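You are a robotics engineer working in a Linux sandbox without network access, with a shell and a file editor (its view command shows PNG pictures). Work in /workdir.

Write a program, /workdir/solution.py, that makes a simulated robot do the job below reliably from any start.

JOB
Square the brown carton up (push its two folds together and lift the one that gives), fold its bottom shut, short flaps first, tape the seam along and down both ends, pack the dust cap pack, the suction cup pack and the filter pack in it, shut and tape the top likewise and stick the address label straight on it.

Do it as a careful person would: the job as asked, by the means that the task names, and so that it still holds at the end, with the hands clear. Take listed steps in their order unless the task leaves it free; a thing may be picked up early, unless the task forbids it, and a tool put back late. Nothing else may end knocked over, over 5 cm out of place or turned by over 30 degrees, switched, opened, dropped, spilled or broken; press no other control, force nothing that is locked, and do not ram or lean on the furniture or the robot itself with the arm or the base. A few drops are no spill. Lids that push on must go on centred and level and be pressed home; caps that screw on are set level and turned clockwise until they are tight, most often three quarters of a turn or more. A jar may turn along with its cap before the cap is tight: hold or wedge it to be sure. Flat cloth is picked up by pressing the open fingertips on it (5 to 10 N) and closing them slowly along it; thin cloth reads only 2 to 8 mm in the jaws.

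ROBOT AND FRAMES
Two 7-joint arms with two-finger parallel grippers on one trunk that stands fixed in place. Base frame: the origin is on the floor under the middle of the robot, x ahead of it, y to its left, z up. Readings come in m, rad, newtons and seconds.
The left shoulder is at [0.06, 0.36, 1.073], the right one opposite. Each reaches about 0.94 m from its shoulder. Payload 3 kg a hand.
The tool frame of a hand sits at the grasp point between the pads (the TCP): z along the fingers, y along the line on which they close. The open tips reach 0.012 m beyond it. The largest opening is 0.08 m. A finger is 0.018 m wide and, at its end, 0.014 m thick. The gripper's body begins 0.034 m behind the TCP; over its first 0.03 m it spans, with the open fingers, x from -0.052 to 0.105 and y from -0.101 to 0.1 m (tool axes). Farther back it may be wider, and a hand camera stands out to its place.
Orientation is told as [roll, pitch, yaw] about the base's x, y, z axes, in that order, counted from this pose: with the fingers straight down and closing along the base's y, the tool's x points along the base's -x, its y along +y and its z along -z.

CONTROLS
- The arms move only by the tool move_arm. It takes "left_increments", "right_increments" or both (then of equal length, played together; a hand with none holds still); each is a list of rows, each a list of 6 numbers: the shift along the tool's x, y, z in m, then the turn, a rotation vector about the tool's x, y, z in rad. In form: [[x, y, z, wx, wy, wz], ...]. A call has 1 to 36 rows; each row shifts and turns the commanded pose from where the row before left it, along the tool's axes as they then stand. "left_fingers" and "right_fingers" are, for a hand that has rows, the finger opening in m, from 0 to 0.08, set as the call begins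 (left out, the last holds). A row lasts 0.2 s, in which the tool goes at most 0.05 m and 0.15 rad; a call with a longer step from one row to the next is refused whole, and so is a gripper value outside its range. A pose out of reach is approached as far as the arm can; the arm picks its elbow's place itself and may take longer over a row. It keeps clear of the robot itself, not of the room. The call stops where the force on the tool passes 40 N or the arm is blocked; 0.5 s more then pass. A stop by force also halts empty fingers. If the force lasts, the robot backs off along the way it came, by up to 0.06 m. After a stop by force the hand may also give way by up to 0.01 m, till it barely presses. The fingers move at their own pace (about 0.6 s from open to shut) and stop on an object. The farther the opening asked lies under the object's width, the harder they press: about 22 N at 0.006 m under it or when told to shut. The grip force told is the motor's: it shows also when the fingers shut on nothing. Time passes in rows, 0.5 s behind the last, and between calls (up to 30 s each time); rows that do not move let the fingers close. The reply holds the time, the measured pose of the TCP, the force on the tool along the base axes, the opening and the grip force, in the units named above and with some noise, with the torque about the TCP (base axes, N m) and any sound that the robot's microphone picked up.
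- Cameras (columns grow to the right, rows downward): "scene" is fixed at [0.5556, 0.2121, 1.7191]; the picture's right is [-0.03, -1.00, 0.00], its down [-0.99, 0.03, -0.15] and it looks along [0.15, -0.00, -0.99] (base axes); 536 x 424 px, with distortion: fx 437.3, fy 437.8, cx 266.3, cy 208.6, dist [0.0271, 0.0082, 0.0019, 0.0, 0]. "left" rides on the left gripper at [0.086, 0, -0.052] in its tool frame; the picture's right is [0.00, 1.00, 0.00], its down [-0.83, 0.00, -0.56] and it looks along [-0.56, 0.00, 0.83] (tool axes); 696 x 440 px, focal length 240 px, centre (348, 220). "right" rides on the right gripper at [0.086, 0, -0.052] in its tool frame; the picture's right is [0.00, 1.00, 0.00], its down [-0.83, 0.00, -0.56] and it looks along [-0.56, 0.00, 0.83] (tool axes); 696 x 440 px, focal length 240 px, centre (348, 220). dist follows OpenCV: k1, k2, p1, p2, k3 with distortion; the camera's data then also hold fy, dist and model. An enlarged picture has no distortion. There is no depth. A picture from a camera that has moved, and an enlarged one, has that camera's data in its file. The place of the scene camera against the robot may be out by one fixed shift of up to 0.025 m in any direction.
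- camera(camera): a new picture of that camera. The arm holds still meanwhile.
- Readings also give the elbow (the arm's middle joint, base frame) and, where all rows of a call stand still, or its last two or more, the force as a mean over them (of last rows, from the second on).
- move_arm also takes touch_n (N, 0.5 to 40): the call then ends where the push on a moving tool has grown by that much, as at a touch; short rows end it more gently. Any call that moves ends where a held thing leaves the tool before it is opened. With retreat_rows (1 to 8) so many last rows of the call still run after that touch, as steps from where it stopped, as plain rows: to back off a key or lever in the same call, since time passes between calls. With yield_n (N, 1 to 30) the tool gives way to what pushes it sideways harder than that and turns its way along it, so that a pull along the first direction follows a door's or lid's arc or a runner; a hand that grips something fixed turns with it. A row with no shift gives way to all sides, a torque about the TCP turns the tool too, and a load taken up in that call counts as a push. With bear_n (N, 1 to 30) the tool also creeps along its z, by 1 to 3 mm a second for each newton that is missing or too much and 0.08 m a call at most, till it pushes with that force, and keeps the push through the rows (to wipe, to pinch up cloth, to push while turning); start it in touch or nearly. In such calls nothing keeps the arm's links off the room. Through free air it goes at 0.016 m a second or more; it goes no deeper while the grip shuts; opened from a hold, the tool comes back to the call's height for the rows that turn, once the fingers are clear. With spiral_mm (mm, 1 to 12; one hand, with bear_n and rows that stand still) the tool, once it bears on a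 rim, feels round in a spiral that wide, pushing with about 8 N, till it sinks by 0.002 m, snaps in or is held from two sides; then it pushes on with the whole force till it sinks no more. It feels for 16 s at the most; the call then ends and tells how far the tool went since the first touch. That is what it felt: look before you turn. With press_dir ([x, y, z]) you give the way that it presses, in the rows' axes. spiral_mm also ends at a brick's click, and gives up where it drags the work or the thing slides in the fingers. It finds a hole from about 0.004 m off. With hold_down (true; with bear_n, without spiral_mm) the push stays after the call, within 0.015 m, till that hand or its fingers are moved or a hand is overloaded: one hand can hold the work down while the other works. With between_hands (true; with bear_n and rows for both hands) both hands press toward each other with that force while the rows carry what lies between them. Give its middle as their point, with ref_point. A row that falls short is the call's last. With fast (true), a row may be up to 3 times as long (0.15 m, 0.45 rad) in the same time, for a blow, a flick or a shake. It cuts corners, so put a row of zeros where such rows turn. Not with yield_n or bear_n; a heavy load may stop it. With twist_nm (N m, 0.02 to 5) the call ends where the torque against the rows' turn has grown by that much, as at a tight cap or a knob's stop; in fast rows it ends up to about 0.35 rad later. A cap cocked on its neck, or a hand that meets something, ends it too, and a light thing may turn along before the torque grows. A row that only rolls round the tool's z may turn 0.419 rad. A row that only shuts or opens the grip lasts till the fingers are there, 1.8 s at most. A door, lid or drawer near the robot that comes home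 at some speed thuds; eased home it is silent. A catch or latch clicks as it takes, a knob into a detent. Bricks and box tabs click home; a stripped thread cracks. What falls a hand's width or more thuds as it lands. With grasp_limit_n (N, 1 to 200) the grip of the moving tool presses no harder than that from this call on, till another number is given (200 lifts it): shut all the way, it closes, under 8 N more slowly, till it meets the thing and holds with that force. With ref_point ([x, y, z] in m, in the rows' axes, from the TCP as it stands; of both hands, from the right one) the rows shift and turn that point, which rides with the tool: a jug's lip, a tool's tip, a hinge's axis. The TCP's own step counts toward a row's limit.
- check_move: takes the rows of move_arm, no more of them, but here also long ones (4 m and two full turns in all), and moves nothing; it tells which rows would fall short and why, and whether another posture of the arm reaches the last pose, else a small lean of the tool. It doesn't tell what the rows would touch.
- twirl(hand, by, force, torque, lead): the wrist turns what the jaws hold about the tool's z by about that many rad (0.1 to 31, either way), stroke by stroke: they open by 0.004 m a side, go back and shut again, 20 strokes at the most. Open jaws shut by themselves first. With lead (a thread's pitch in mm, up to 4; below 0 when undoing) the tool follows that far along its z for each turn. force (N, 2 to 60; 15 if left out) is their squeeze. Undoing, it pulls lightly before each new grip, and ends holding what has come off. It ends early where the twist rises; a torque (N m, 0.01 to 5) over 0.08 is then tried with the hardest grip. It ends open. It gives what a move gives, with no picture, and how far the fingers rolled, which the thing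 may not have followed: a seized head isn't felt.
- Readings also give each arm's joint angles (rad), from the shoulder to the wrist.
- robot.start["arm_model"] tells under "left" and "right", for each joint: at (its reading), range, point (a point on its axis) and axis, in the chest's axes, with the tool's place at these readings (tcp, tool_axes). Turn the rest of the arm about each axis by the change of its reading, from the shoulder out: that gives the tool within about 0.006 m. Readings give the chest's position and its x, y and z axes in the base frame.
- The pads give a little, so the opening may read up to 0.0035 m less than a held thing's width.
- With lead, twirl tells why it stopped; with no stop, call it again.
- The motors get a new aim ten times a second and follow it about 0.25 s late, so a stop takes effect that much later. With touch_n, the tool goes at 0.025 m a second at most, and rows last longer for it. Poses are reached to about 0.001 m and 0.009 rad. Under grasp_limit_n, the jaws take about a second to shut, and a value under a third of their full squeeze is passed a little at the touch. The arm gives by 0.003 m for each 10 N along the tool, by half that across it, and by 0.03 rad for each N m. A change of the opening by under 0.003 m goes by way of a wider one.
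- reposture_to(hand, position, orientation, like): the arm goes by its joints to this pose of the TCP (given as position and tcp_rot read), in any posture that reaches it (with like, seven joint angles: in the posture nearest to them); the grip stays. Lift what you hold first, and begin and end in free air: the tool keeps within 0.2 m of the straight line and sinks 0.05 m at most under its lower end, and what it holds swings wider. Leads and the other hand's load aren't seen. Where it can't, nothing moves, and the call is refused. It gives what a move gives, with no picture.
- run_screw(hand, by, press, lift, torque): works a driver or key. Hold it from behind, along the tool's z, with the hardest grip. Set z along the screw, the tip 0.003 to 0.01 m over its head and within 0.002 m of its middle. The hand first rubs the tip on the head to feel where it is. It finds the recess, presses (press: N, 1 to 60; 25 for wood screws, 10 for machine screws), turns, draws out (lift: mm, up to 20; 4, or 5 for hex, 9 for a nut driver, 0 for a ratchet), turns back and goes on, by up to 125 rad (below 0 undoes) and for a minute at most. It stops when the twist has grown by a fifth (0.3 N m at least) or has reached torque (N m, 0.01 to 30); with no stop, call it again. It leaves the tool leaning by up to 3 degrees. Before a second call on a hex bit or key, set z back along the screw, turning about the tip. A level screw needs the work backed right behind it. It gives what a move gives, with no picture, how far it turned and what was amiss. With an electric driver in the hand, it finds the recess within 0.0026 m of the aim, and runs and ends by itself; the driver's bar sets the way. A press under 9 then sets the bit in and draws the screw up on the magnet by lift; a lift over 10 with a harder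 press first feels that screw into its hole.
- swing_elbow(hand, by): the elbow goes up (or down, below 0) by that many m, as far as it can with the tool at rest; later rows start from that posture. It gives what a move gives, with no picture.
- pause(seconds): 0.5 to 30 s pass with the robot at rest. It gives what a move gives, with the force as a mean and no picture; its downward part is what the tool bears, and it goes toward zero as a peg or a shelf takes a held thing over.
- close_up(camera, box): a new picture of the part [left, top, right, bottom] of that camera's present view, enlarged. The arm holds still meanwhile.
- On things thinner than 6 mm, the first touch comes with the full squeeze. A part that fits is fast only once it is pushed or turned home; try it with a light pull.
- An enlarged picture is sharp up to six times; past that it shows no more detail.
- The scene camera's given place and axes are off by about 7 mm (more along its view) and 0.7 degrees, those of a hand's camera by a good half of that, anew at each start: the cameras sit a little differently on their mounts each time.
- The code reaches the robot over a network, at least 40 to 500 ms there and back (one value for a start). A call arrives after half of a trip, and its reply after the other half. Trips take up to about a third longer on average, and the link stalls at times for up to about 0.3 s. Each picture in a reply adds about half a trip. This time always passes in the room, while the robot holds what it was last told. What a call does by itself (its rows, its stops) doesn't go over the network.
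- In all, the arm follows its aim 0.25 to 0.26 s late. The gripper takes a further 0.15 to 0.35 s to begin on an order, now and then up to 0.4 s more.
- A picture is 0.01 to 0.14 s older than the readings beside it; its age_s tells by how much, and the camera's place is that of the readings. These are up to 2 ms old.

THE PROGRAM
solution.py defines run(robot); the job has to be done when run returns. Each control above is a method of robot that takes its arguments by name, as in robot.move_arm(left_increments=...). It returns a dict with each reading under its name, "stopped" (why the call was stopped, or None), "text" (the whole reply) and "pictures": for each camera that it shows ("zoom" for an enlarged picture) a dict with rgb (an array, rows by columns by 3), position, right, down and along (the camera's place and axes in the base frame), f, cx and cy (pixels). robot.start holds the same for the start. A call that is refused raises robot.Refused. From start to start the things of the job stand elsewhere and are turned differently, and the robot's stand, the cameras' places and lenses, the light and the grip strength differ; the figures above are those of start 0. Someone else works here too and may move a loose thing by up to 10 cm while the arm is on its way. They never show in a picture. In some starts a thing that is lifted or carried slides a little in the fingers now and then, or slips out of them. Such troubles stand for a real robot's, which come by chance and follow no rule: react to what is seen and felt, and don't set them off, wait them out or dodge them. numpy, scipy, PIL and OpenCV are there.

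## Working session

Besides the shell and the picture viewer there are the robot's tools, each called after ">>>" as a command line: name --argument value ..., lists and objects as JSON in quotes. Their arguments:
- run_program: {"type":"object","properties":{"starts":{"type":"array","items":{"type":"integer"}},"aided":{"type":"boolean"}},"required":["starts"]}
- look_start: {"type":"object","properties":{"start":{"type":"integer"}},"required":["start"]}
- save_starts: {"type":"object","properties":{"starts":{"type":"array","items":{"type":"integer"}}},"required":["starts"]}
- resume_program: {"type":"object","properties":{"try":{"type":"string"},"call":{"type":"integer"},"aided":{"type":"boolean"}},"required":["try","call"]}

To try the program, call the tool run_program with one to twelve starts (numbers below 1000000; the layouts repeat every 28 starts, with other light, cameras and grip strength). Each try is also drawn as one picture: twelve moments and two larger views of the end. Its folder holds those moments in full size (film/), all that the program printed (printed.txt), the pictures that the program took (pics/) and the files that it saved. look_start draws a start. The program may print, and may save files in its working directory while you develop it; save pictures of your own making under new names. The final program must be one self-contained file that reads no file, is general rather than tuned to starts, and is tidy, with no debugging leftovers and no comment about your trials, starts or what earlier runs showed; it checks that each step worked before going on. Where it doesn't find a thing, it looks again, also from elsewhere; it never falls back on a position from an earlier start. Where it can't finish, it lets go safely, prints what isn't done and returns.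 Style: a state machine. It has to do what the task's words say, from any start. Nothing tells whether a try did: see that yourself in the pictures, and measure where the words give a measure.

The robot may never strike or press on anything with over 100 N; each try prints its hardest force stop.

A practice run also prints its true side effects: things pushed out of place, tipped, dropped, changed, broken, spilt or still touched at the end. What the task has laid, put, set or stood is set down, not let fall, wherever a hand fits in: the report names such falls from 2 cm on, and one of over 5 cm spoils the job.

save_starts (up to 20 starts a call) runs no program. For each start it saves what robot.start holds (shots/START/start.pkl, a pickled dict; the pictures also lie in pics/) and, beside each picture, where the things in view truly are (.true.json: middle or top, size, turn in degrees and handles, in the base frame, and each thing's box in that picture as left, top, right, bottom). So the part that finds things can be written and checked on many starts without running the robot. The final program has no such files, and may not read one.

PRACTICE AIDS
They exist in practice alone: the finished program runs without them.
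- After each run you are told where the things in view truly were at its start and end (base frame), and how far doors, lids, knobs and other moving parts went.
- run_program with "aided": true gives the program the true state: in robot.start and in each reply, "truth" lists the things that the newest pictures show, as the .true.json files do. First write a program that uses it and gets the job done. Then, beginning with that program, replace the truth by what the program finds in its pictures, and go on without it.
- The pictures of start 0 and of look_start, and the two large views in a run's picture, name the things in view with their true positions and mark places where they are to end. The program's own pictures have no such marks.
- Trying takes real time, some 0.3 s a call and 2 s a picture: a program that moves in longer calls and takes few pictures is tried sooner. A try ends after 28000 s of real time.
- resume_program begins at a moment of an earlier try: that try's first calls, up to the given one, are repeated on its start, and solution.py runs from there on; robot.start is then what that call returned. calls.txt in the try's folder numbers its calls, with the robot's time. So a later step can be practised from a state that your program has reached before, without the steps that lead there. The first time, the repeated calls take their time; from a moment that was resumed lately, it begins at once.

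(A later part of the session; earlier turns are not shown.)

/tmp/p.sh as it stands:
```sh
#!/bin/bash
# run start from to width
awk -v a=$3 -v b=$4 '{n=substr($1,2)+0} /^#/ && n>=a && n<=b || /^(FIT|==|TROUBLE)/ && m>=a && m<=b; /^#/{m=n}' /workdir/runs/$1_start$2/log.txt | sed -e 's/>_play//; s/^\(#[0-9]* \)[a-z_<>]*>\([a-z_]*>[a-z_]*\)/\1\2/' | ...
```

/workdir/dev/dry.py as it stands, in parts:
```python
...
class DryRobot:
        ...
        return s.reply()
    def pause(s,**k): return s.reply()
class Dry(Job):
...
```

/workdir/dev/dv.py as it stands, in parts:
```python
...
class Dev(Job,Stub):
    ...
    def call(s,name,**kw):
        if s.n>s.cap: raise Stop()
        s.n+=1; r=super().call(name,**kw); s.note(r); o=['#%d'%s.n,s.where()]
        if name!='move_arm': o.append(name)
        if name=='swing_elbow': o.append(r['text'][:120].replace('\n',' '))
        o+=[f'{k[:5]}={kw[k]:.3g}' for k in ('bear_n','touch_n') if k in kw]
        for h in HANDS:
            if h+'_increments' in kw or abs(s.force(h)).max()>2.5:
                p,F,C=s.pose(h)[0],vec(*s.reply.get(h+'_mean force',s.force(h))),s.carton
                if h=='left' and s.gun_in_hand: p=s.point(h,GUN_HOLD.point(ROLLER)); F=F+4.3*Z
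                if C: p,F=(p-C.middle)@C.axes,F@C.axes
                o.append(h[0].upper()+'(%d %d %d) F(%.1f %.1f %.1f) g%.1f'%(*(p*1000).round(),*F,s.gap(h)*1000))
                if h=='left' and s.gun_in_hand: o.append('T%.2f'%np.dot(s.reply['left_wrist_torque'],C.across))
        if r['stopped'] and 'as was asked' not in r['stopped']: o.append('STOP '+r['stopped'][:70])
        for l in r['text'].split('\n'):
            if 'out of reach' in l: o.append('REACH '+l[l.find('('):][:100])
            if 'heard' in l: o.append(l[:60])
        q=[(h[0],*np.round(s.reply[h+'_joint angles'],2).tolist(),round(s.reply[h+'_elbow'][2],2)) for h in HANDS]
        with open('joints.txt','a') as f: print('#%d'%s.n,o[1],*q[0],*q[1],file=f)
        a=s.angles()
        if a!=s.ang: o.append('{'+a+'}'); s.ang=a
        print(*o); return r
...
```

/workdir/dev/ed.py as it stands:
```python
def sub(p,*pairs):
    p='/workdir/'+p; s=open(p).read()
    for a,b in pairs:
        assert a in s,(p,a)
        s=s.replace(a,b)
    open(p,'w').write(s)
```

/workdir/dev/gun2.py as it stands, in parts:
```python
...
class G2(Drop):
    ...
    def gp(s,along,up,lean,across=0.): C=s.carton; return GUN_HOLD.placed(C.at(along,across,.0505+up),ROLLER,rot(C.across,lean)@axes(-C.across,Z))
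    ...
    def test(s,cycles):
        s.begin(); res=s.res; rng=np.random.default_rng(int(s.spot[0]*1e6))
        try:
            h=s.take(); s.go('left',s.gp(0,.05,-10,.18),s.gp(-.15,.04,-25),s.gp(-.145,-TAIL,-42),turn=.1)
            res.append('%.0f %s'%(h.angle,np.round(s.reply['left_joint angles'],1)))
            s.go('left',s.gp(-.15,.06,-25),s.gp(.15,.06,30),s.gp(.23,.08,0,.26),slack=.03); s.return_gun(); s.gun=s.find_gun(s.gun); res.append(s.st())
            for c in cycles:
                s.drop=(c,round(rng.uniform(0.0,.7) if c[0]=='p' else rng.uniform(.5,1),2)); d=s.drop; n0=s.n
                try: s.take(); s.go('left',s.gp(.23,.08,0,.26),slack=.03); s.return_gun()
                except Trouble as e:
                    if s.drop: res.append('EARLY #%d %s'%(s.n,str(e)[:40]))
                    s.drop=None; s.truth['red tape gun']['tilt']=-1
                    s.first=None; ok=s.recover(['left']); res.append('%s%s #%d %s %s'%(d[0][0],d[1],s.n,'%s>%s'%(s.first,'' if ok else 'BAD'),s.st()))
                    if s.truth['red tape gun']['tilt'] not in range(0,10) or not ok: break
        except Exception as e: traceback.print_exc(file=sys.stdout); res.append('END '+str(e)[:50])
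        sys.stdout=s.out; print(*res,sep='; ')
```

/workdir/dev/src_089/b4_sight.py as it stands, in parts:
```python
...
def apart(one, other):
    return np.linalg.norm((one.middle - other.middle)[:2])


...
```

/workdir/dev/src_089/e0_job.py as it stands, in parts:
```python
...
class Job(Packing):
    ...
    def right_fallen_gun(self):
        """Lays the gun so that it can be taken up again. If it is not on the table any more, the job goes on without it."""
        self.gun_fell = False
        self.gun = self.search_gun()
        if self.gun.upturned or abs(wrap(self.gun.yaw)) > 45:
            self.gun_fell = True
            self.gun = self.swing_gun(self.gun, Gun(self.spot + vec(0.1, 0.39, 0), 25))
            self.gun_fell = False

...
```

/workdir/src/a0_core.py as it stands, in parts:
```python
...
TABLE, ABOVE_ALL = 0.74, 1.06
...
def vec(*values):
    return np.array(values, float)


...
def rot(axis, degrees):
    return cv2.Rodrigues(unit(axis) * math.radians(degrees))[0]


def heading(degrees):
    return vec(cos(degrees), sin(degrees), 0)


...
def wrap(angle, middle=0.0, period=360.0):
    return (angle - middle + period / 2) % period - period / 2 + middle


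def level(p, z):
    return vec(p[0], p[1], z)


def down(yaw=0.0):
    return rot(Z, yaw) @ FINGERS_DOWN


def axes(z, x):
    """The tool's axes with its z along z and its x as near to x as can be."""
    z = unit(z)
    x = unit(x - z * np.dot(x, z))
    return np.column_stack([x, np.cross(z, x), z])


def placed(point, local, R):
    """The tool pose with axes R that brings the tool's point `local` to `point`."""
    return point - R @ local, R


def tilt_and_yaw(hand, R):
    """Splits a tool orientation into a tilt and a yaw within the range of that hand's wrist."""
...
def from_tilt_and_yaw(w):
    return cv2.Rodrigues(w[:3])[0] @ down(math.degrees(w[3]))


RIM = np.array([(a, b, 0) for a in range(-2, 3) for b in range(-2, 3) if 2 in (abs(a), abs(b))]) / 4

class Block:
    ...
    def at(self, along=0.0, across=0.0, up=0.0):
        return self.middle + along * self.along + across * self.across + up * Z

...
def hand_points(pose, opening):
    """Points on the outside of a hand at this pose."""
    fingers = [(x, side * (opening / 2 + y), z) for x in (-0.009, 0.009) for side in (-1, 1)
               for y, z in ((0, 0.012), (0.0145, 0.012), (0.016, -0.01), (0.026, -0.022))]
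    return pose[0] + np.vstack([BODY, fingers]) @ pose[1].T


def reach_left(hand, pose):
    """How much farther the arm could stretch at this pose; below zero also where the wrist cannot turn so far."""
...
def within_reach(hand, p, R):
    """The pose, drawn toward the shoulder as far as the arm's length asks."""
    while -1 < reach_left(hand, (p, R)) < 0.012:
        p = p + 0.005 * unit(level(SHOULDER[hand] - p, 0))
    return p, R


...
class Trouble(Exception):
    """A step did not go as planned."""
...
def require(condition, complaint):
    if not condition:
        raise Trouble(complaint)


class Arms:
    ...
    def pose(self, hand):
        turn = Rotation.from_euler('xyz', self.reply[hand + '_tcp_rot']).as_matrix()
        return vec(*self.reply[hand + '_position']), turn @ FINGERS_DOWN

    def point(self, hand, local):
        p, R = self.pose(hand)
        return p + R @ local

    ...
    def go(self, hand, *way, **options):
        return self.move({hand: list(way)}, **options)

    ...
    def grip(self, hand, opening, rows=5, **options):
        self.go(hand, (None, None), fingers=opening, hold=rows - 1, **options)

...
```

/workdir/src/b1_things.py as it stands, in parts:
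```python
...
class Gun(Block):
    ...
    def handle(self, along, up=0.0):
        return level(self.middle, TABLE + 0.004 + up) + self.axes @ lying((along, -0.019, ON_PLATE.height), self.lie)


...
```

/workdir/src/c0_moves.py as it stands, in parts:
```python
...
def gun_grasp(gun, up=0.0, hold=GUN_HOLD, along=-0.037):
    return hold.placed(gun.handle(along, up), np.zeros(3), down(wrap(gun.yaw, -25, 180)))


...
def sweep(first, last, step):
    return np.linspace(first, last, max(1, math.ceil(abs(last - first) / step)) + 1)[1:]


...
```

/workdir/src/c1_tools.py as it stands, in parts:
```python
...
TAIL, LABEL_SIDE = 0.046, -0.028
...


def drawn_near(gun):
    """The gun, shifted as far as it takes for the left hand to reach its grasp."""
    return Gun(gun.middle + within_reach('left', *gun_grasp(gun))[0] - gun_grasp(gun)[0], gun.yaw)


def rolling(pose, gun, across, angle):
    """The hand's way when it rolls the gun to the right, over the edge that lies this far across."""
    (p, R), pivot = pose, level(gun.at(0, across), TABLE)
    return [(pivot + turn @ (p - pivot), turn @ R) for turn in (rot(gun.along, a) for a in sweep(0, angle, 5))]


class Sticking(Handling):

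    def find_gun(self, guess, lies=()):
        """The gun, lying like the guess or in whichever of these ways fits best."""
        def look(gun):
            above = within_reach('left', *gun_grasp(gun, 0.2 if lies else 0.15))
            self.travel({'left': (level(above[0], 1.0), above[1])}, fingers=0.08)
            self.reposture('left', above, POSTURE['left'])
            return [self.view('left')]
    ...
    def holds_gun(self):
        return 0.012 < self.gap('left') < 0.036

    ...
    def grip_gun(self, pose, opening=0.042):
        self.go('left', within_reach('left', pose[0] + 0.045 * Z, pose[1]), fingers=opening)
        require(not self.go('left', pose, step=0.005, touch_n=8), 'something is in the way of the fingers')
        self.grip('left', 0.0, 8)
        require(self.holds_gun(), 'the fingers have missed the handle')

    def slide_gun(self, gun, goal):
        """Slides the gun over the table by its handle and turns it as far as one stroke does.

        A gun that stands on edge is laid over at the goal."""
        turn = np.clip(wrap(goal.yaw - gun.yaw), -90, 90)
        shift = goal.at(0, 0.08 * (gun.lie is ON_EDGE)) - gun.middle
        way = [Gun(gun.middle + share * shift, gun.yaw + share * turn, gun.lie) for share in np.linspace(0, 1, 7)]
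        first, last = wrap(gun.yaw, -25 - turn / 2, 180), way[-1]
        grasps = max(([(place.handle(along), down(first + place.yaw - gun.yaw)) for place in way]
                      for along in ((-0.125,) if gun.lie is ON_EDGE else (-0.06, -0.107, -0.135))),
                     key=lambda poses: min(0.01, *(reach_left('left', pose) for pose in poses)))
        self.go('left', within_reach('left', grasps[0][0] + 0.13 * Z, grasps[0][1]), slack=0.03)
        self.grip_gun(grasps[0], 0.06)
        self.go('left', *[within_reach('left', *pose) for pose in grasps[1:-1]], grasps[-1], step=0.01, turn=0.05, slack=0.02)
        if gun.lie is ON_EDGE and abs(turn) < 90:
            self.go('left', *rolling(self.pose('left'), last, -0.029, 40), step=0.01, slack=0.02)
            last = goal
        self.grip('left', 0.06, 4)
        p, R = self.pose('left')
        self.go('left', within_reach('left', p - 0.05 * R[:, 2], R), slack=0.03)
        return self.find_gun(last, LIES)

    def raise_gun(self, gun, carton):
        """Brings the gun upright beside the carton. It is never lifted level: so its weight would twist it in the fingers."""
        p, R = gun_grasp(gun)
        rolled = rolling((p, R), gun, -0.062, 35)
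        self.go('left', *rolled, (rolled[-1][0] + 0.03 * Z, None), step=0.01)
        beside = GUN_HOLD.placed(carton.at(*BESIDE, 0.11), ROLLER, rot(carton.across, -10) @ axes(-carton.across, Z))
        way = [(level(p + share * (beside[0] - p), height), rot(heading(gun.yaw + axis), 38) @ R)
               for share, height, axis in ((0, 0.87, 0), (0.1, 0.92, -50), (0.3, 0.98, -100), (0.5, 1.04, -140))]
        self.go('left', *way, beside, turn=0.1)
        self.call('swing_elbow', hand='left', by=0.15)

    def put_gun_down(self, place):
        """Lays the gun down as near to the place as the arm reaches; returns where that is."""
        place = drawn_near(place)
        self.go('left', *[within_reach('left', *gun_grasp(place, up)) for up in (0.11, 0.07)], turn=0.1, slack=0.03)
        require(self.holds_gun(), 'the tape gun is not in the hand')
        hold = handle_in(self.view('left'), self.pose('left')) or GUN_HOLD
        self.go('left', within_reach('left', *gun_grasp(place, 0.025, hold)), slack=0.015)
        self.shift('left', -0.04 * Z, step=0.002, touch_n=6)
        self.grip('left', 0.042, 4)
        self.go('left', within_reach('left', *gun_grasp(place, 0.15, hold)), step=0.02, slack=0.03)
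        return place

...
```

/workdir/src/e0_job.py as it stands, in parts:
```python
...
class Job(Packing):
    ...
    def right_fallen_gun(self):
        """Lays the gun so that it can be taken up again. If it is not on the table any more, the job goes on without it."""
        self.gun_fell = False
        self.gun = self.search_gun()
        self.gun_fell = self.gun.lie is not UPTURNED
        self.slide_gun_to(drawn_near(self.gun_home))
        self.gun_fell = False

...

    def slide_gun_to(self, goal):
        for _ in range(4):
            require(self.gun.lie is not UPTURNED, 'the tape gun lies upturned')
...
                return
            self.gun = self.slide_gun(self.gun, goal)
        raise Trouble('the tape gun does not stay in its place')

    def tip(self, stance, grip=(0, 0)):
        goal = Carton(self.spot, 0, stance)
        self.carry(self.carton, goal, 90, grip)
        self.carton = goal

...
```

```bash
cd /workdir; /tmp/p.sh 092 8 50 55 150; python3 - <<'E'
import sys; sys.path.insert(0,'dev')
from ed import sub
s=open('src/c1_tools.py').read()
a=s.index("    def slide_gun"); b=s.index("        require(self.holds_gun(), 'the tape gun is not in the hand')\n        hold = handle_in")
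new='''    def slide_gun(self, gun, goal):
        """Slides the gun over the table by its handle and turns it as far as one stroke does.

        If it does not lie on its plate, it is tipped to its right at the goal."""
        turn = np.clip(wrap(goal.yaw - gun.yaw), -90, 90)
        way = [Gun(gun.middle + share * (goal.middle - gun.middle), gun.yaw + share * turn, gun.lie) for share in np.linspace(0, 1, 7)]
        first, last = wrap(gun.yaw, -25 - turn / 2, 180), way[-1]
        grasps = max(([(place.handle(along), down(first + place.yaw - gun.yaw)) for place in way]
                      for along in ((-0.125,) if gun.lie is ON_EDGE else (-0.065, -0.107, -0.135))),
                     key=lambda poses: min(0.01, *(reach_left('left', pose) for pose in poses)))
        self.go('left', within_reach('left', level(grasps[0][0], TABLE + 0.18), grasps[0][1]), slack=0.03)
        self.grip_gun(grasps[0], 0.06)
        self.go('left', *[within_reach('left', *pose) for pose in grasps[1:-1]], grasps[-1], step=0.01, turn=0.05, slack=0.02)
        if gun.lie is not ON_PLATE and abs(turn) < 90:
            self.go('left', *rolling(self.pose('left'), last), step=0.01, slack=0.02)
            last = Gun(last.at(0, -TIPPED_ASIDE), last.yaw)
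        self.grip('left', 0.06, 4)
        p, R = self.pose('left')
        self.go('left', within_reach('left', p - 0.07 * R[:, 2], R), step=0.015, slack=0.03)
        return self.find_gun(last, LIES)

    def raise_gun(self, gun, carton):
        """Brings the gun upright beside the carton. It is never lifted level: so its weight would twist it in the fingers."""
        p, R = gun_grasp(gun)
        rolled = rolling((p, R), gun)
        self.go('left', *rolled, (rolled[-1][0] + 0.03 * Z, None), step=0.01)
        beside = GUN_HOLD.placed(carton.at(*BESIDE, 0.11), ROLLER, rot(carton.across, -10) @ axes(-carton.across, Z))
        turns = [rot(heading(gun.yaw + axis), 38) @ R for axis in (0, -50, -100, -140)]
        self.go('left', *[low_over(gun, turn) for turn in turns + turning('left', turns[-1], beside[1])], beside, turn=0.1, slack=0.03)
        self.call('swing_elbow', hand='left', by=0.3)

    def put_gun_down(self, place):
        """Lays the gun down as near to the place as the arm reaches; returns where that is."""
        place, (p, R) = drawn_near(place), self.pose('left')
        way = [low_over(place, turn) for turn in [R] + turning('left', R, gun_grasp(place)[1])]
        self.go('left', (level(way[0][0], p[2]), R), *way, turn=0.1, slack=0.03)
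'''
s=s[:a]+new+s[b:]
a=s.index("def rolling"); b=s.index("class Sticking")
s=s[:a]+'''def rolling(pose, gun):
    """The hand's way when it rolls the gun over the lower edge on its right."""
    across, angle = {ON_PLATE: (0.062, 35), ON_EDGE: (0.029, 40), UPTURNED: (0.066, 68)}[gun.lie]
    (p, R), pivot = pose, level(gun.at(0, -across), TABLE)
    return [(pivot + turn @ (p - pivot), turn @ R) for turn in (rot(gun.along, a) for a in sweep(0, angle, 5))]


def low_over(place, R):
    """The left hand with these axes, holding the gun just above the place: from there it cannot fall far."""
    gun = GUN_IN_HAND @ R.T
    lowest = np.vstack([gun, hand_points((0 * Z, R), HANDLE_WIDTH)])[:, 2].min()
    return within_reach('left', level(place.at(-0.025) - gun.mean(axis=0), TABLE + 0.04 - lowest), R)


'''+s[b:]
open('src/c1_tools.py','w').write(s)
sub('src/c1_tools.py',("BESIDE = (0.29, 0.23)  # Where the gun is turned upright and back: along and across from the carton's middle.\n",
"""BESIDE = (0.27, 0.22)  # Where the upright gun waits: along and across from the carton's middle.
TIPPED_ASIDE = 0.08
GUN_IN_HAND = np.array([GUN_HOLD.point(vec(x, y, z)) for x in (-0.19, 0.117) for y in (-0.044, 0.082) for z in (-0.025, 0.033)])
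"""))
sub('src/a0_core.py',("RIM = np.array(",'''def turning(hand, first, last):
    """The tool's axes at some moments of a turn from the first to the last."""
    return [from_tilt_and_yaw(w) for w in np.linspace(tilt_and_yaw(hand, first), tilt_and_yaw(hand, last), 6)[1:]]


RIM = np.array('''))
s=open('src/e0_job.py').read()
a=s.index("    def slide_gun_to"); b=s.index("    def tip(self")
s=s[:a]+'''    def slide_gun_to(self, goal):
        """Brings the gun to the goal, lying on its plate. An upturned one is tipped where the hand has room to lean."""
        goals = {ON_PLATE: goal, ON_EDGE: Gun(goal.at(-0.03, TIPPED_ASIDE / 2), goal.yaw), UPTURNED: Gun(self.spot + vec(0.07, 0.33, 0), -160)}
        for _ in range(8):
            if self.gun.lie is ON_PLATE and apart(self.gun, goal) < 0.02 and abs(wrap(self.gun.yaw - goal.yaw)) < 10:
                return
            self.gun = self.slide_gun(self.gun, goals[self.gun.lie])
        raise Trouble('the tape gun does not stay in its place')

'''+s[b:]
open('src/e0_job.py','w').write(s)
sub('src/e0_job.py',("        self.gun_fell = self.gun.lie is not UPTURNED\n","        self.gun_fell = True\n"))
sub('dev/gun2.py',("rng.uniform(0.0,.7) if c[0]=='p'","rng.uniform(0.0,.12) if c[0]=='p'"),("s.gp(.23,.08,0,.26)","s.gp(.27,.08,0,.22)"))
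sub('dev/dv.py',("\n        if name=='swing_elbow': o.append(r['text'][:120].replace('\\n',' '))",""))
E
cat > solution.py <<'E'
import sys; sys.path.insert(0,'/workdir/dev')
from gun2 import *
def run(robot): G2(robot).test(['put_gun_down']*5)
E
grep -m1 -A1 -B1 swing runs/092_start8/calls.txt; cd /tmp; sed -i 's/    def pause(s,\*\*k): return s.reply()/    def pause(s,**k): return s.reply()\n    swing_elbow=pause/' /workdir/dev/dry.py; python3 /workdir/dev/dry.py 2 | head -1
```

```text
#50 track>look camera
FIT #50 gun_in  1 [0.781 0.668] -4.0 [0.66] cpu 0.1 guess [ 0. -0. -0.] roll 0 tilt 0 err [-1.1  1.9  0. ]
#51 grip_gun L(321 391 -47) F(-0.3 0.3 0.9) g42.3
#52 grip_gun touch=8 L(325 389 -89) F(0.3 -0.5 -0.2) g42.3
#53 grip_gun>grip L(324 390 -88) F(-0.1 -0.2 1.9) g21.8
#54 raise_gun L(439 247 -64) F(0.2 0.3 -0.8) g21.8 T0.29
#55 raise_gun L(437 251 64) F(-0.4 1.2 4.8) g0.0 T-0.02 STOP stopped in row 7 (left hand): the held thing left the tool; the comman
33 66.2 s move_arm
34 67.9 s swing_elbow
35 68.2 s camera
2; calls; 381; square_carton/r clear 0.012
```

>>> run_program --starts '[3,8,16,0]' --aided true

```text
start 3: the program ran to its end; ended at 183 s after 65 calls; force stops 0; side effects: tape gun on the floor; picture: runs/093_start3/film.png
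truly, at the start (base frame, m): dust cap pack middle [0.608, 0.06, 0.76], turned -164.0 degrees; brown carton inside top [0.712, 0.36, 0.818], turned -91.0 degrees; suction cup pack middle [0.726, 0.033, 0.758], turned -123.0 degrees; filter pack middle [0.616, -0.065, 0.756], turned -125.0 degrees; address label middle [0.833, -0.049, 0.815], turned -90.0 degrees; label feeder middle [0.859, -0.049, 0.777], turned -90.0 degrees; brown carton front bottom flap middle [0.667, 0.361, 0.742], turned to 0.0 degrees (shut 90.0, open 0.0); brown carton left bottom flap middle [0.672, 0.396, 0.748], turned to 0.0 degrees (shut 90.0, open 0.0); brown carton back bottom flap middle [0.665, 0.211, 0.751], turned to 0.0 degrees (shut 90.0, open 0.0); brown carton right bottom flap middle [0.669, 0.176, 0.744], turned to -0.0 degrees (shut 90.0, open 0.0); brown carton left wall middle [0.754, 0.395, 0.748], turned to 2.0 degrees (shut 90.0, open 0.0); brown carton back wall middle [0.752, 0.21, 0.751], turned to 178.0 degrees (shut 90.0, open 0.0); brown carton right wall middle [0.751, 0.174, 0.744], turned to 2.0 degrees (shut 90.0, open 0.0)
truly, at the end (base frame, m): brown carton middle [0.754, 0.36, 0.742], turned -91.0 degrees; dust cap pack middle [0.608, 0.06, 0.76], turned -164.0 degrees; brown carton inside top [0.712, 0.36, 0.818], turned -91.0 degrees; suction cup pack middle [0.726, 0.033, 0.758], turned -123.0 degrees; filter pack middle [0.616, -0.065, 0.756], turned -125.0 degrees; address label middle [0.833, -0.049, 0.815], turned -90.0 degrees; brown carton left bottom flap middle [0.672, 0.396, 0.748], turned to 0.0 degrees (shut 90.0, open 0.0); brown carton front bottom flap middle [0.667, 0.361, 0.742], turned to 0.0 degrees (shut 90.0, open 0.0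)
truly, parts that move: brown carton front bottom flap turns from 90 (shut) to 0 (open) degrees: 0 at the start, 0 to 0 on the way, 0 at the end; brown carton left bottom flap turns from 90 (shut) to 0 (open) degrees: 0 at the start, 0 to 0 on the way, 0 at the end; brown carton back bottom flap turns from 90 (shut) to 0 (open) degrees: 0 at the start, 0 to 0 on the way, 0 at the end; brown carton right bottom flap turns from 90 (shut) to 0 (open) degrees: -0 at the start, -0 to -0 on the way, -0 at the end; brown carton left wall turns from 90 (shut) to 0 (open) degrees: 2 at the start, 2 to 2 on the way, 2 at the end; brown carton back wall turns from 90 (shut) to 0 (open) degrees: 178 at the start, 178 to 178 on the way, 178 at the end; brown carton right wall turns from 90 (shut) to 0 (open) degrees: 2 at the start, 2 to 2 on the way, 2 at the end; brown carton left top flap turns from 90 (shut) to 0 (open) degrees: 0 at the start, 0 to 0 on the way, 0 at the end
; done; 0; calls; 13; 
-12 [-0.5 -0.   1.   2.9  2.5  1.6 -0.6]; (0.74 0.67) y5 t0; p0.11 #65 None> (0.71 0.60) y2 t-1

start 8: the program ran to its end; ended at 366 s after 150 calls; force stops 2, the hardest at 43 N; side effects: none; picture: runs/093_start8/film.png
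truly, at the start (base frame, m): dust cap pack middle [0.679, 0.056, 0.76], turned -109.0 degrees; brown carton inside top [0.675, 0.412, 0.818], turned -70.0 degrees; suction cup pack middle [0.779, 0.084, 0.758], turned 122.0 degrees; filter pack middle [0.683, -0.067, 0.756], turned 144.0 degrees; address label middle [0.912, 0.062, 0.815], turned -85.0 degrees; brown carton left bottom flap middle [0.625, 0.431, 0.748], turned to 0.0 degrees (shut 90.0, open 0.0); brown carton front bottom flap middle [0.634, 0.397, 0.742], turned to 0.0 degrees (shut 90.0, open 0.0); brown carton left wall middle [0.703, 0.459, 0.748], turned to 2.0 degrees (shut 90.0, open 0.0); brown carton back bottom flap middle [0.685, 0.256, 0.751], turned to 0.0 degrees (shut 90.0, open 0.0); brown carton left top flap middle [0.78, 0.487, 0.748], turned to 0.0 degrees (shut 90.0, open 0.0); brown carton back wall middle [0.766, 0.285, 0.751], turned to 178.0 degrees (shut 90.0, open 0.0)
truly, at the end (base frame, m): dust cap pack middle [0.679, 0.056, 0.76], turned -109.0 degrees; brown carton inside top [0.929, 0.413, 0.819], turned -98.0 degrees; suction cup pack middle [0.783, 0.059, 0.758], turned 108.0 degrees; filter pack middle [0.683, -0.067, 0.756], turned 144.0 degrees; address label middle [0.913, 0.062, 0.815], turned -85.0 degrees; brown carton left bottom flap middle [0.895, 0.453, 0.749], turned to -0.6 degrees (shut 90.0, open 0.0); red tape gun middle [0.732, 0.546, 0.789], turned -175.0 degrees; brown carton front bottom flap middle [0.886, 0.419, 0.742], turned to -0.1 degrees (shut 90.0, open 0.0); brown carton left wall middle [0.976, 0.441, 0.748], turned to 2.0 degrees (shut 90.0, open 0.0); brown carton left top flap middle [1.058, 0.429, 0.749], turned to -0.6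 degrees (shut 90.0, open 0.0); brown carton front top flap middle [1.056, 0.394, 0.742], turned to 0.2 degrees (shut 90.0, open 0.0); brown carton back bottom flap middle [0.863, 0.271, 0.751], turned to 0.3 degrees (shut 90.0, open 0.0); brown carton back wall middle [0.949, 0.258, 0.751], turned to 178.0 degrees (shut 90.0, open 0.0); brown carton right bottom flap middle [0.862, 0.235, 0.744], turned to -0.2 degrees (shut 90.0, open 0.0); brown carton back top flap middle [1.034, 0.245, 0.751], turned to -0.8 degrees (shut 90.0, open 0.0); carton leaflet middle [1.204, 0.314, 0.873], turned -90.0 degrees
truly, parts that move: brown carton left bottom flap turns from 90 (shut) to 0 (open) degrees: 0 at the start, -0.6 to 0.7 on the way, -0.6 at the end; brown carton front bottom flap turns from 90 (shut) to 0 (open) degrees: 0 at the start, -0.3 to 0 on the way, -0.1 at the end; brown carton left wall turns from 90 (shut) to 0 (open) degrees: 2 at the start, 2 to 2 on the way, 2 at the end; brown carton back bottom flap turns from 90 (shut) to 0 (open) degrees: 0 at the start, 0 to 0.3 on the way, 0.3 at the end; brown carton left top flap turns from 90 (shut) to 0 (open) degrees: 0 at the start, -0.6 to 0.5 on the way, -0.6 at the end; brown carton back wall turns from 90 (shut) to 0 (open) degrees: 178 at the start, 178 to 178 on the way, 178 at the end; brown carton front top flap turns from 90 (shut) to 0 (open) degrees: 0 at the start, -0.1 to 0.2 on the way, 0.2 at the end; brown carton back top flap turns from 90 (shut) to 0 (open) degrees: 0 at the start, -0.9 to 0.1 on the way, -0.8 at the end
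; done; 0; calls; 13; 
-12 [-1.3 -0.4  2.   2.7  2.8  1.6 -0.3]; (0.78 0.67) y-4 t0; p0.09 #81 (0.63 0.47) y37 t2> (0.77 0.66) y-2 t0; p0.11 #150 (0.60 0.59) y65 t174>BAD (0.73 0.55) y-175 t90

start 16: the program ran to its end; ended at 156 s after 65 calls; force stops 0; side effects: tape gun on the floor; picture: runs/093_start16/film.png
truly, at the start (base frame, m): dust cap pack middle [0.708, -0.02, 0.76], turned -30.0 degrees; brown carton inside top [0.742, 0.341, 0.818], turned -128.0 degrees; suction cup pack middle [0.85, -0.11, 0.758], turned 35.0 degrees; filter pack middle [0.634, -0.13, 0.756], turned 29.0 degrees; address label middle [0.851, 0.021, 0.815], turned -89.0 degrees; brown carton back bottom flap middle [0.615, 0.249, 0.751], turned to 0.0 degrees (shut 90.0, open 0.0); brown carton back wall middle [0.684, 0.196, 0.751], turned to 178.0 degrees (shut 90.0, open 0.0); brown carton right wall middle [0.662, 0.168, 0.744], turned to 2.0 degrees (shut 90.0, open 0.0); brown carton front bottom flap middle [0.707, 0.368, 0.742], turned to 0.0 degrees (shut 90.0, open 0.0); brown carton left bottom flap middle [0.732, 0.393, 0.748], turned to 0.0 degrees (shut 90.0, open 0.0); brown carton back top flap middle [0.752, 0.144, 0.751], turned to 0.0 degrees (shut 90.0, open 0.0); brown carton right top flap middle [0.728, 0.118, 0.744], turned to -0.0 degrees (shut 90.0, open 0.0); brown carton left wall middle [0.797, 0.343, 0.748], turned to 2.0 degrees (shut 90.0, open 0.0)
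truly, at the end (base frame, m): dust cap pack middle [0.708, -0.02, 0.76], turned -30.0 degrees; brown carton inside top [0.742, 0.341, 0.818], turned -128.0 degrees; suction cup pack middle [0.85, -0.11, 0.758], turned 35.0 degrees; filter pack middle [0.634, -0.13, 0.756], turned 29.0 degrees; address label middle [0.851, 0.021, 0.815], turned -89.0 degrees; brown carton left bottom flap middle [0.732, 0.393, 0.748], turned to 0.0 degrees (shut 90.0, open 0.0); brown carton front bottom flap middle [0.707, 0.368, 0.742], turned to 0.0 degrees (shut 90.0, open 0.0)
truly, parts that move: brown carton back bottom flap turns from 90 (shut) to 0 (open) degrees: 0 at the start, 0 to 0 on the way, 0 at the end; brown carton back wall turns from 90 (shut) to 0 (open) degrees: 178 at the start, 178 to 178 on the way, 178 at the end; brown carton right wall turns from 90 (shut) to 0 (open) degrees: 2 at the start, 2 to 2 on the way, 2 at the end; brown carton front bottom flap turns from 90 (shut) to 0 (open) degrees: 0 at the start, 0 to 0 on the way, 0 at the end; brown carton left bottom flap turns from 90 (shut) to 0 (open) degrees: 0 at the start, 0 to 0 on the way, 0 at the end; brown carton back top flap turns from 90 (shut) to 0 (open) degrees: 0 at the start, 0 to 0 on the way, 0 at the end; brown carton right top flap turns from 90 (shut) to 0 (open) degrees: -0 at the start, -0 to -0 on the way, -0 at the end; brown carton left wall turns from 90 (shut) to 0 (open) degrees: 2 at the start, 2 to 2 on the way, 2 at the end
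; done; 0; calls; 13; 
-12 [-0.5  0.   1.   2.9  2.5  1.5 -0.6]; (0.75 0.66) y-26 t0; p0.02 #65 None> (0.70 0.53) y92 t-1

start 0: the program ran to its end; ended at 152 s after 65 calls; force stops 0; side effects: tape gun on the floor; picture: runs/093_start0/film.png
truly, at the start (base frame, m): brown carton middle [0.686, 0.379, 0.742], turned -57.0 degrees; dust cap pack middle [0.656, 0.03, 0.76], turned -29.0 degrees; brown carton inside top [0.65, 0.356, 0.818], turned -57.0 degrees; suction cup pack middle [0.898, 0.153, 0.758], turned -148.0 degrees; filter pack middle [0.612, -0.077, 0.756], turned 0.0 degrees; address label middle [0.841, -0.001, 0.815], turned -83.0 degrees; brown carton left bottom flap middle [0.598, 0.364, 0.748], turned to 0.0 degrees (shut 90.0, open 0.0); brown carton front bottom flap middle [0.613, 0.332, 0.742], turned to 0.0 degrees (shut 90.0, open 0.0); brown carton left wall middle [0.667, 0.409, 0.748], turned to 2.0 degrees (shut 90.0, open 0.0); brown carton right bottom flap middle [0.718, 0.179, 0.744], turned to -0.0 degrees (shut 90.0, open 0.0); brown carton back bottom flap middle [0.695, 0.206, 0.751], turned to 0.0 degrees (shut 90.0, open 0.0); brown carton left top flap middle [0.736, 0.454, 0.748], turned to 0.0 degrees (shut 90.0, open 0.0)
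truly, at the end (base frame, m): brown carton middle [0.686, 0.348, 0.742], turned -55.0 degrees; dust cap pack middle [0.656, 0.03, 0.76], turned -29.0 degrees; brown carton inside top [0.651, 0.324, 0.819], turned -55.0 degrees; suction cup pack middle [0.9, 0.151, 0.758], turned -144.0 degrees; filter pack middle [0.612, -0.077, 0.756], turned 0.0 degrees; address label middle [0.841, -0.001, 0.815], turned -83.0 degrees; brown carton left wall middle [0.666, 0.377, 0.748], turned to 2.0 degrees (shut 90.0, open 0.0); brown carton left bottom flap middle [0.598, 0.33, 0.748], turned to 0.3 degrees (shut 90.0, open 0.0); brown carton left top flap middle [0.734, 0.424, 0.748], turned to 0.2 degrees (shut 90.0, open 0.0)
truly, parts that move: brown carton left bottom flap turns from 90 (shut) to 0 (open) degrees: 0 at the start, 0 to 0.3 on the way, 0.3 at the end; brown carton front bottom flap turns from 90 (shut) to 0 (open) degrees: 0 at the start, 0 to 0 on the way, -0 at the end; brown carton left wall turns from 90 (shut) to 0 (open) degrees: 2 at the start, 2 to 2 on the way, 2 at the end; brown carton right bottom flap turns from 90 (shut) to 0 (open) degrees: -0 at the start, -0 to -0 on the way, 0 at the end; brown carton back bottom flap turns from 90 (shut) to 0 (open) degrees: 0 at the start, 0 to 0 on the way, 0 at the end; brown carton left top flap turns from 90 (shut) to 0 (open) degrees: 0 at the start, 0 to 0.2 on the way, 0.2 at the end; brown carton front top flap turns from 90 (shut) to 0 (open) degrees: 0 at the start, 0 to 0.1 on the way, 0.1 at the end; brown carton back wall turns from 90 (shut) to 0 (open) degrees: 178 at the start, 178 to 178 on the way, 178 at the end
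; done; 0; calls; 13; 
-11 [-0.5 -0.   1.   2.9  2.5  1.5 -0.6]; (0.75 0.60) y-3 t0; p0.04 #65 None> (0.71 0.53) y-50 t-1
```

```bash
cd /workdir; sed -n '31,39p' runs/093_start8/joints.txt | cut -d' ' -f1-11; grep -m4 raise_gun runs/093_start0/joints.txt | tail -2| cut -d' ' -f1-11;  grep -m4 raise_gun runs/092_start8/joints.txt | tail -2| cut -d' ' -f1-11; /tmp/p.sh 093 8 100 140 170 | grep -v "withdraw\|ease\|camera\|look>"
```

```text
#31 raise_gun l -0.12 0.95 -0.17 1.33 -0.6 1.0 0.12 1.19
#32 raise_gun l -1.12 1.14 0.8 1.21 0.55 1.25 0.16 1.16
#33 raise_gun l -1.37 0.84 1.22 1.82 1.22 1.08 0.74 1.26
#34 raise_gun l -0.96 0.5 0.62 1.81 1.58 1.43 0.7 1.32
#35 gun_hold l -0.96 0.5 0.62 1.81 1.58 1.43 0.7 1.32
#36  l -1.32 -0.39 1.97 2.73 2.76 1.65 -0.31 1.35
#37  l -1.24 0.73 1.06 1.7 1.34 1.15 0.98 1.28
#38 return_gun>put_gun_down l -0.87 0.97 0.5 1.29 0.32 1.07 0.15 1.19
#39 return_gun>put_gun_down l -0.55 1.01 0.24 1.18 -0.32 1.19 -0.32 1.17
#23 raise_gun l -1.6 0.9 1.35 1.94 1.1 1.07 0.79 1.25
#24 raise_gun l -0.83 0.37 0.31 1.91 1.64 1.64 0.69 1.34
#33 raise_gun l -1.16 0.68 0.89 1.72 1.4 1.29 0.74 1.29
#34 raise_gun l -0.75 0.51 0.36 1.72 1.64 1.53 0.74 1.31
== #100 right_fallen_gun t=241 real=139
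#101 overview>travel L(106 312 215) F(0.4 0.3 0.6) g79.6
FIT #102 gun_in  1 [0.595 0.594] 66.5 [0.51] cpu 5.7 guess [-176.  -35.   67.] roll 180 tilt 174 err [-2.5  2.   1.5]
FIT #105 gun_in  1 [0.6   0.596] 66.5 [0.49] cpu 0.3 guess [ 5.  2. -0.] roll 180 tilt 174 err [2.5 3.9 1.5]
#106 slide_gun_to>slide_gun L(105 397 57) F(0.8 0.5 -0.6) g79.6
#107 slide_gun>grip_gun L(111 400 -47) F(-1.1 0.1 -0.1) g59.7
#108 slide_gun>grip_gun touch=8 L(110 398 -92) F(-0.1 0.2 0.0) g59.7
#109 grip_gun>grip L(110 397 -91) F(-0.0 -0.4 0.2) g21.9
#110 slide_gun_to>slide_gun L(245 191 -89) F(-4.5 2.2 1.9) g22.6 STOP stopped in row 36 (left hand): the force on the tool passed its limit 
TROUBLE #110 right_fallen_gun stopped in row 36 (left hand): the force on the tool passed its limit at 42 N (the readings are from after the stop); the commanded pose is 
#111 recover>let_go L(246 192 -44) F(-0.5 0.2 -0.3) g34.3
== #114 right_fallen_gun t=285 real=162
#115 overview>travel L(105 316 216) F(-1.3 -0.4 0.3) g79.9
FIT #116 gun_in  1 [0.726 0.489] 153.4 [0.49] cpu 5.8 guess [ -46. -140.  153.] roll 180 tilt 177 err [-5.2  2.8  0.4]
FIT #119 gun_in  1 [0.73  0.488] 153.2 [0.51] cpu 0.3 guess [ 4. -1. -0.] roll 180 tilt 177 err [-1.3  2.1  0.2]
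#120 slide_gun_to>slide_gun L(242 195 57) F(-0.1 -0.0 -0.5) g79.9
#121 slide_gun>grip_gun L(245 194 -44) F(0.2 -0.4 -0.1) g60.1
#122 slide_gun>grip_gun touch=8 L(241 194 -93) F(0.0 0.6 -0.9) g60.1
#123 grip_gun>grip L(241 194 -93) F(0.2 0.1 0.6) g21.8
#124 slide_gun_to>slide_gun L(252 196 -94) F(-3.5 2.9 -0.2) g25.5 STOP stopped in row 11 (left hand): the force on the tool passed its limit 
TROUBLE #124 right_fallen_gun stopped in row 11 (left hand): the force on the tool passed its limit at 43 N (the readings are from after the stop); the commanded pose is 
#125 recover>let_go L(254 196 -48) F(-0.1 0.2 -0.7) g38.1
== #128 right_fallen_gun t=319 real=180
#129 overview>travel L(105 311 213) F(-0.3 0.7 0.3) g79.7
FIT #130 gun_in  1 [0.709 0.478] 173.4 [0.48] cpu 5.4 guess [ -63. -151.  173.] roll 180 tilt 177 err [-3.5  3.2  0.4]
FIT #133 gun_in  1 [0.711 0.477] 173.3 [0.5] cpu 0.4 guess [ 2. -1. -0.] roll 180 tilt 177 err [-1.   1.9  0.3]
#134 slide_gun_to>slide_gun L(241 205 59) F(1.0 0.7 -0.5) g79.7
#135 slide_gun>grip_gun L(242 205 -45) F(1.1 0.0 -1.1) g59.6
#136 slide_gun>grip_gun touch=8 L(244 203 -94) F(0.0 0.2 0.4) g59.6
#137 grip_gun>grip L(244 203 -94) F(0.4 -0.1 0.3) g22.1
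#138 slide_gun_to>slide_gun L(285 216 -97) F(-30.0 17.6 3.4) g22.1
#139 slide_gun_to>slide_gun L(310 286 -34) F(-0.1 -0.9 -5.0) g22.1
#140 slide_gun>grip L(310 286 -34) F(0.2 0.1 -0.8) g59.8
```

```bash
cd /workdir; ls; ls src dev; wc -l src/*; cat dev/build.sh; cat dev/devmode.sh
```

```text
dev
last.sh
pics
runs
shots
solution.py
src
start0
view
dev:
__pycache__
a_.py
alldry.sh
build.sh
cal.pkl
cl.py
devmode.sh
dm.py
drop.py
dry.py
dv.py
ed.py
gun2.py
k1.py
k2.py
k3.py
k4.py
k5.py
kin.py
lay.py
lays.py
lib.py
long1.py
long2.py
mont.py
s1.py
scan1.py
short1.py
sq1.py
sq2.py
sq3.py
src_080
src_083
src_085
src_087
src_089
stand1.py
t1.py
t2.py
tape1.py
tape2.py
tape3.py
tp.py

src:
a0_core.py
b1_things.py
b2_edges.py
b3_find.py
b4_sight.py
c0_moves.py
c1_tools.py
d0_packs.py
e0_job.py
  329 src/a0_core.py
   78 src/b1_things.py
  142 src/b2_edges.py
  180 src/b3_find.py
  131 src/b4_sight.py
  295 src/c0_moves.py
  241 src/c1_tools.py
  227 src/d0_packs.py
  337 src/e0_job.py
 1960 total
#!/bin/bash
cat /workdir/src/[a-y]*.py > /workdir/solution.py; python3 -m py_compile /workdir/solution.py && wc -l /workdir/solution.py
#!/bin/bash
printf "import sys; sys.path.insert(0,'/workdir/dev')\nfrom dv import *\ndef run(robot): Dev(robot).play()\n" > /workdir/solution.py
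```

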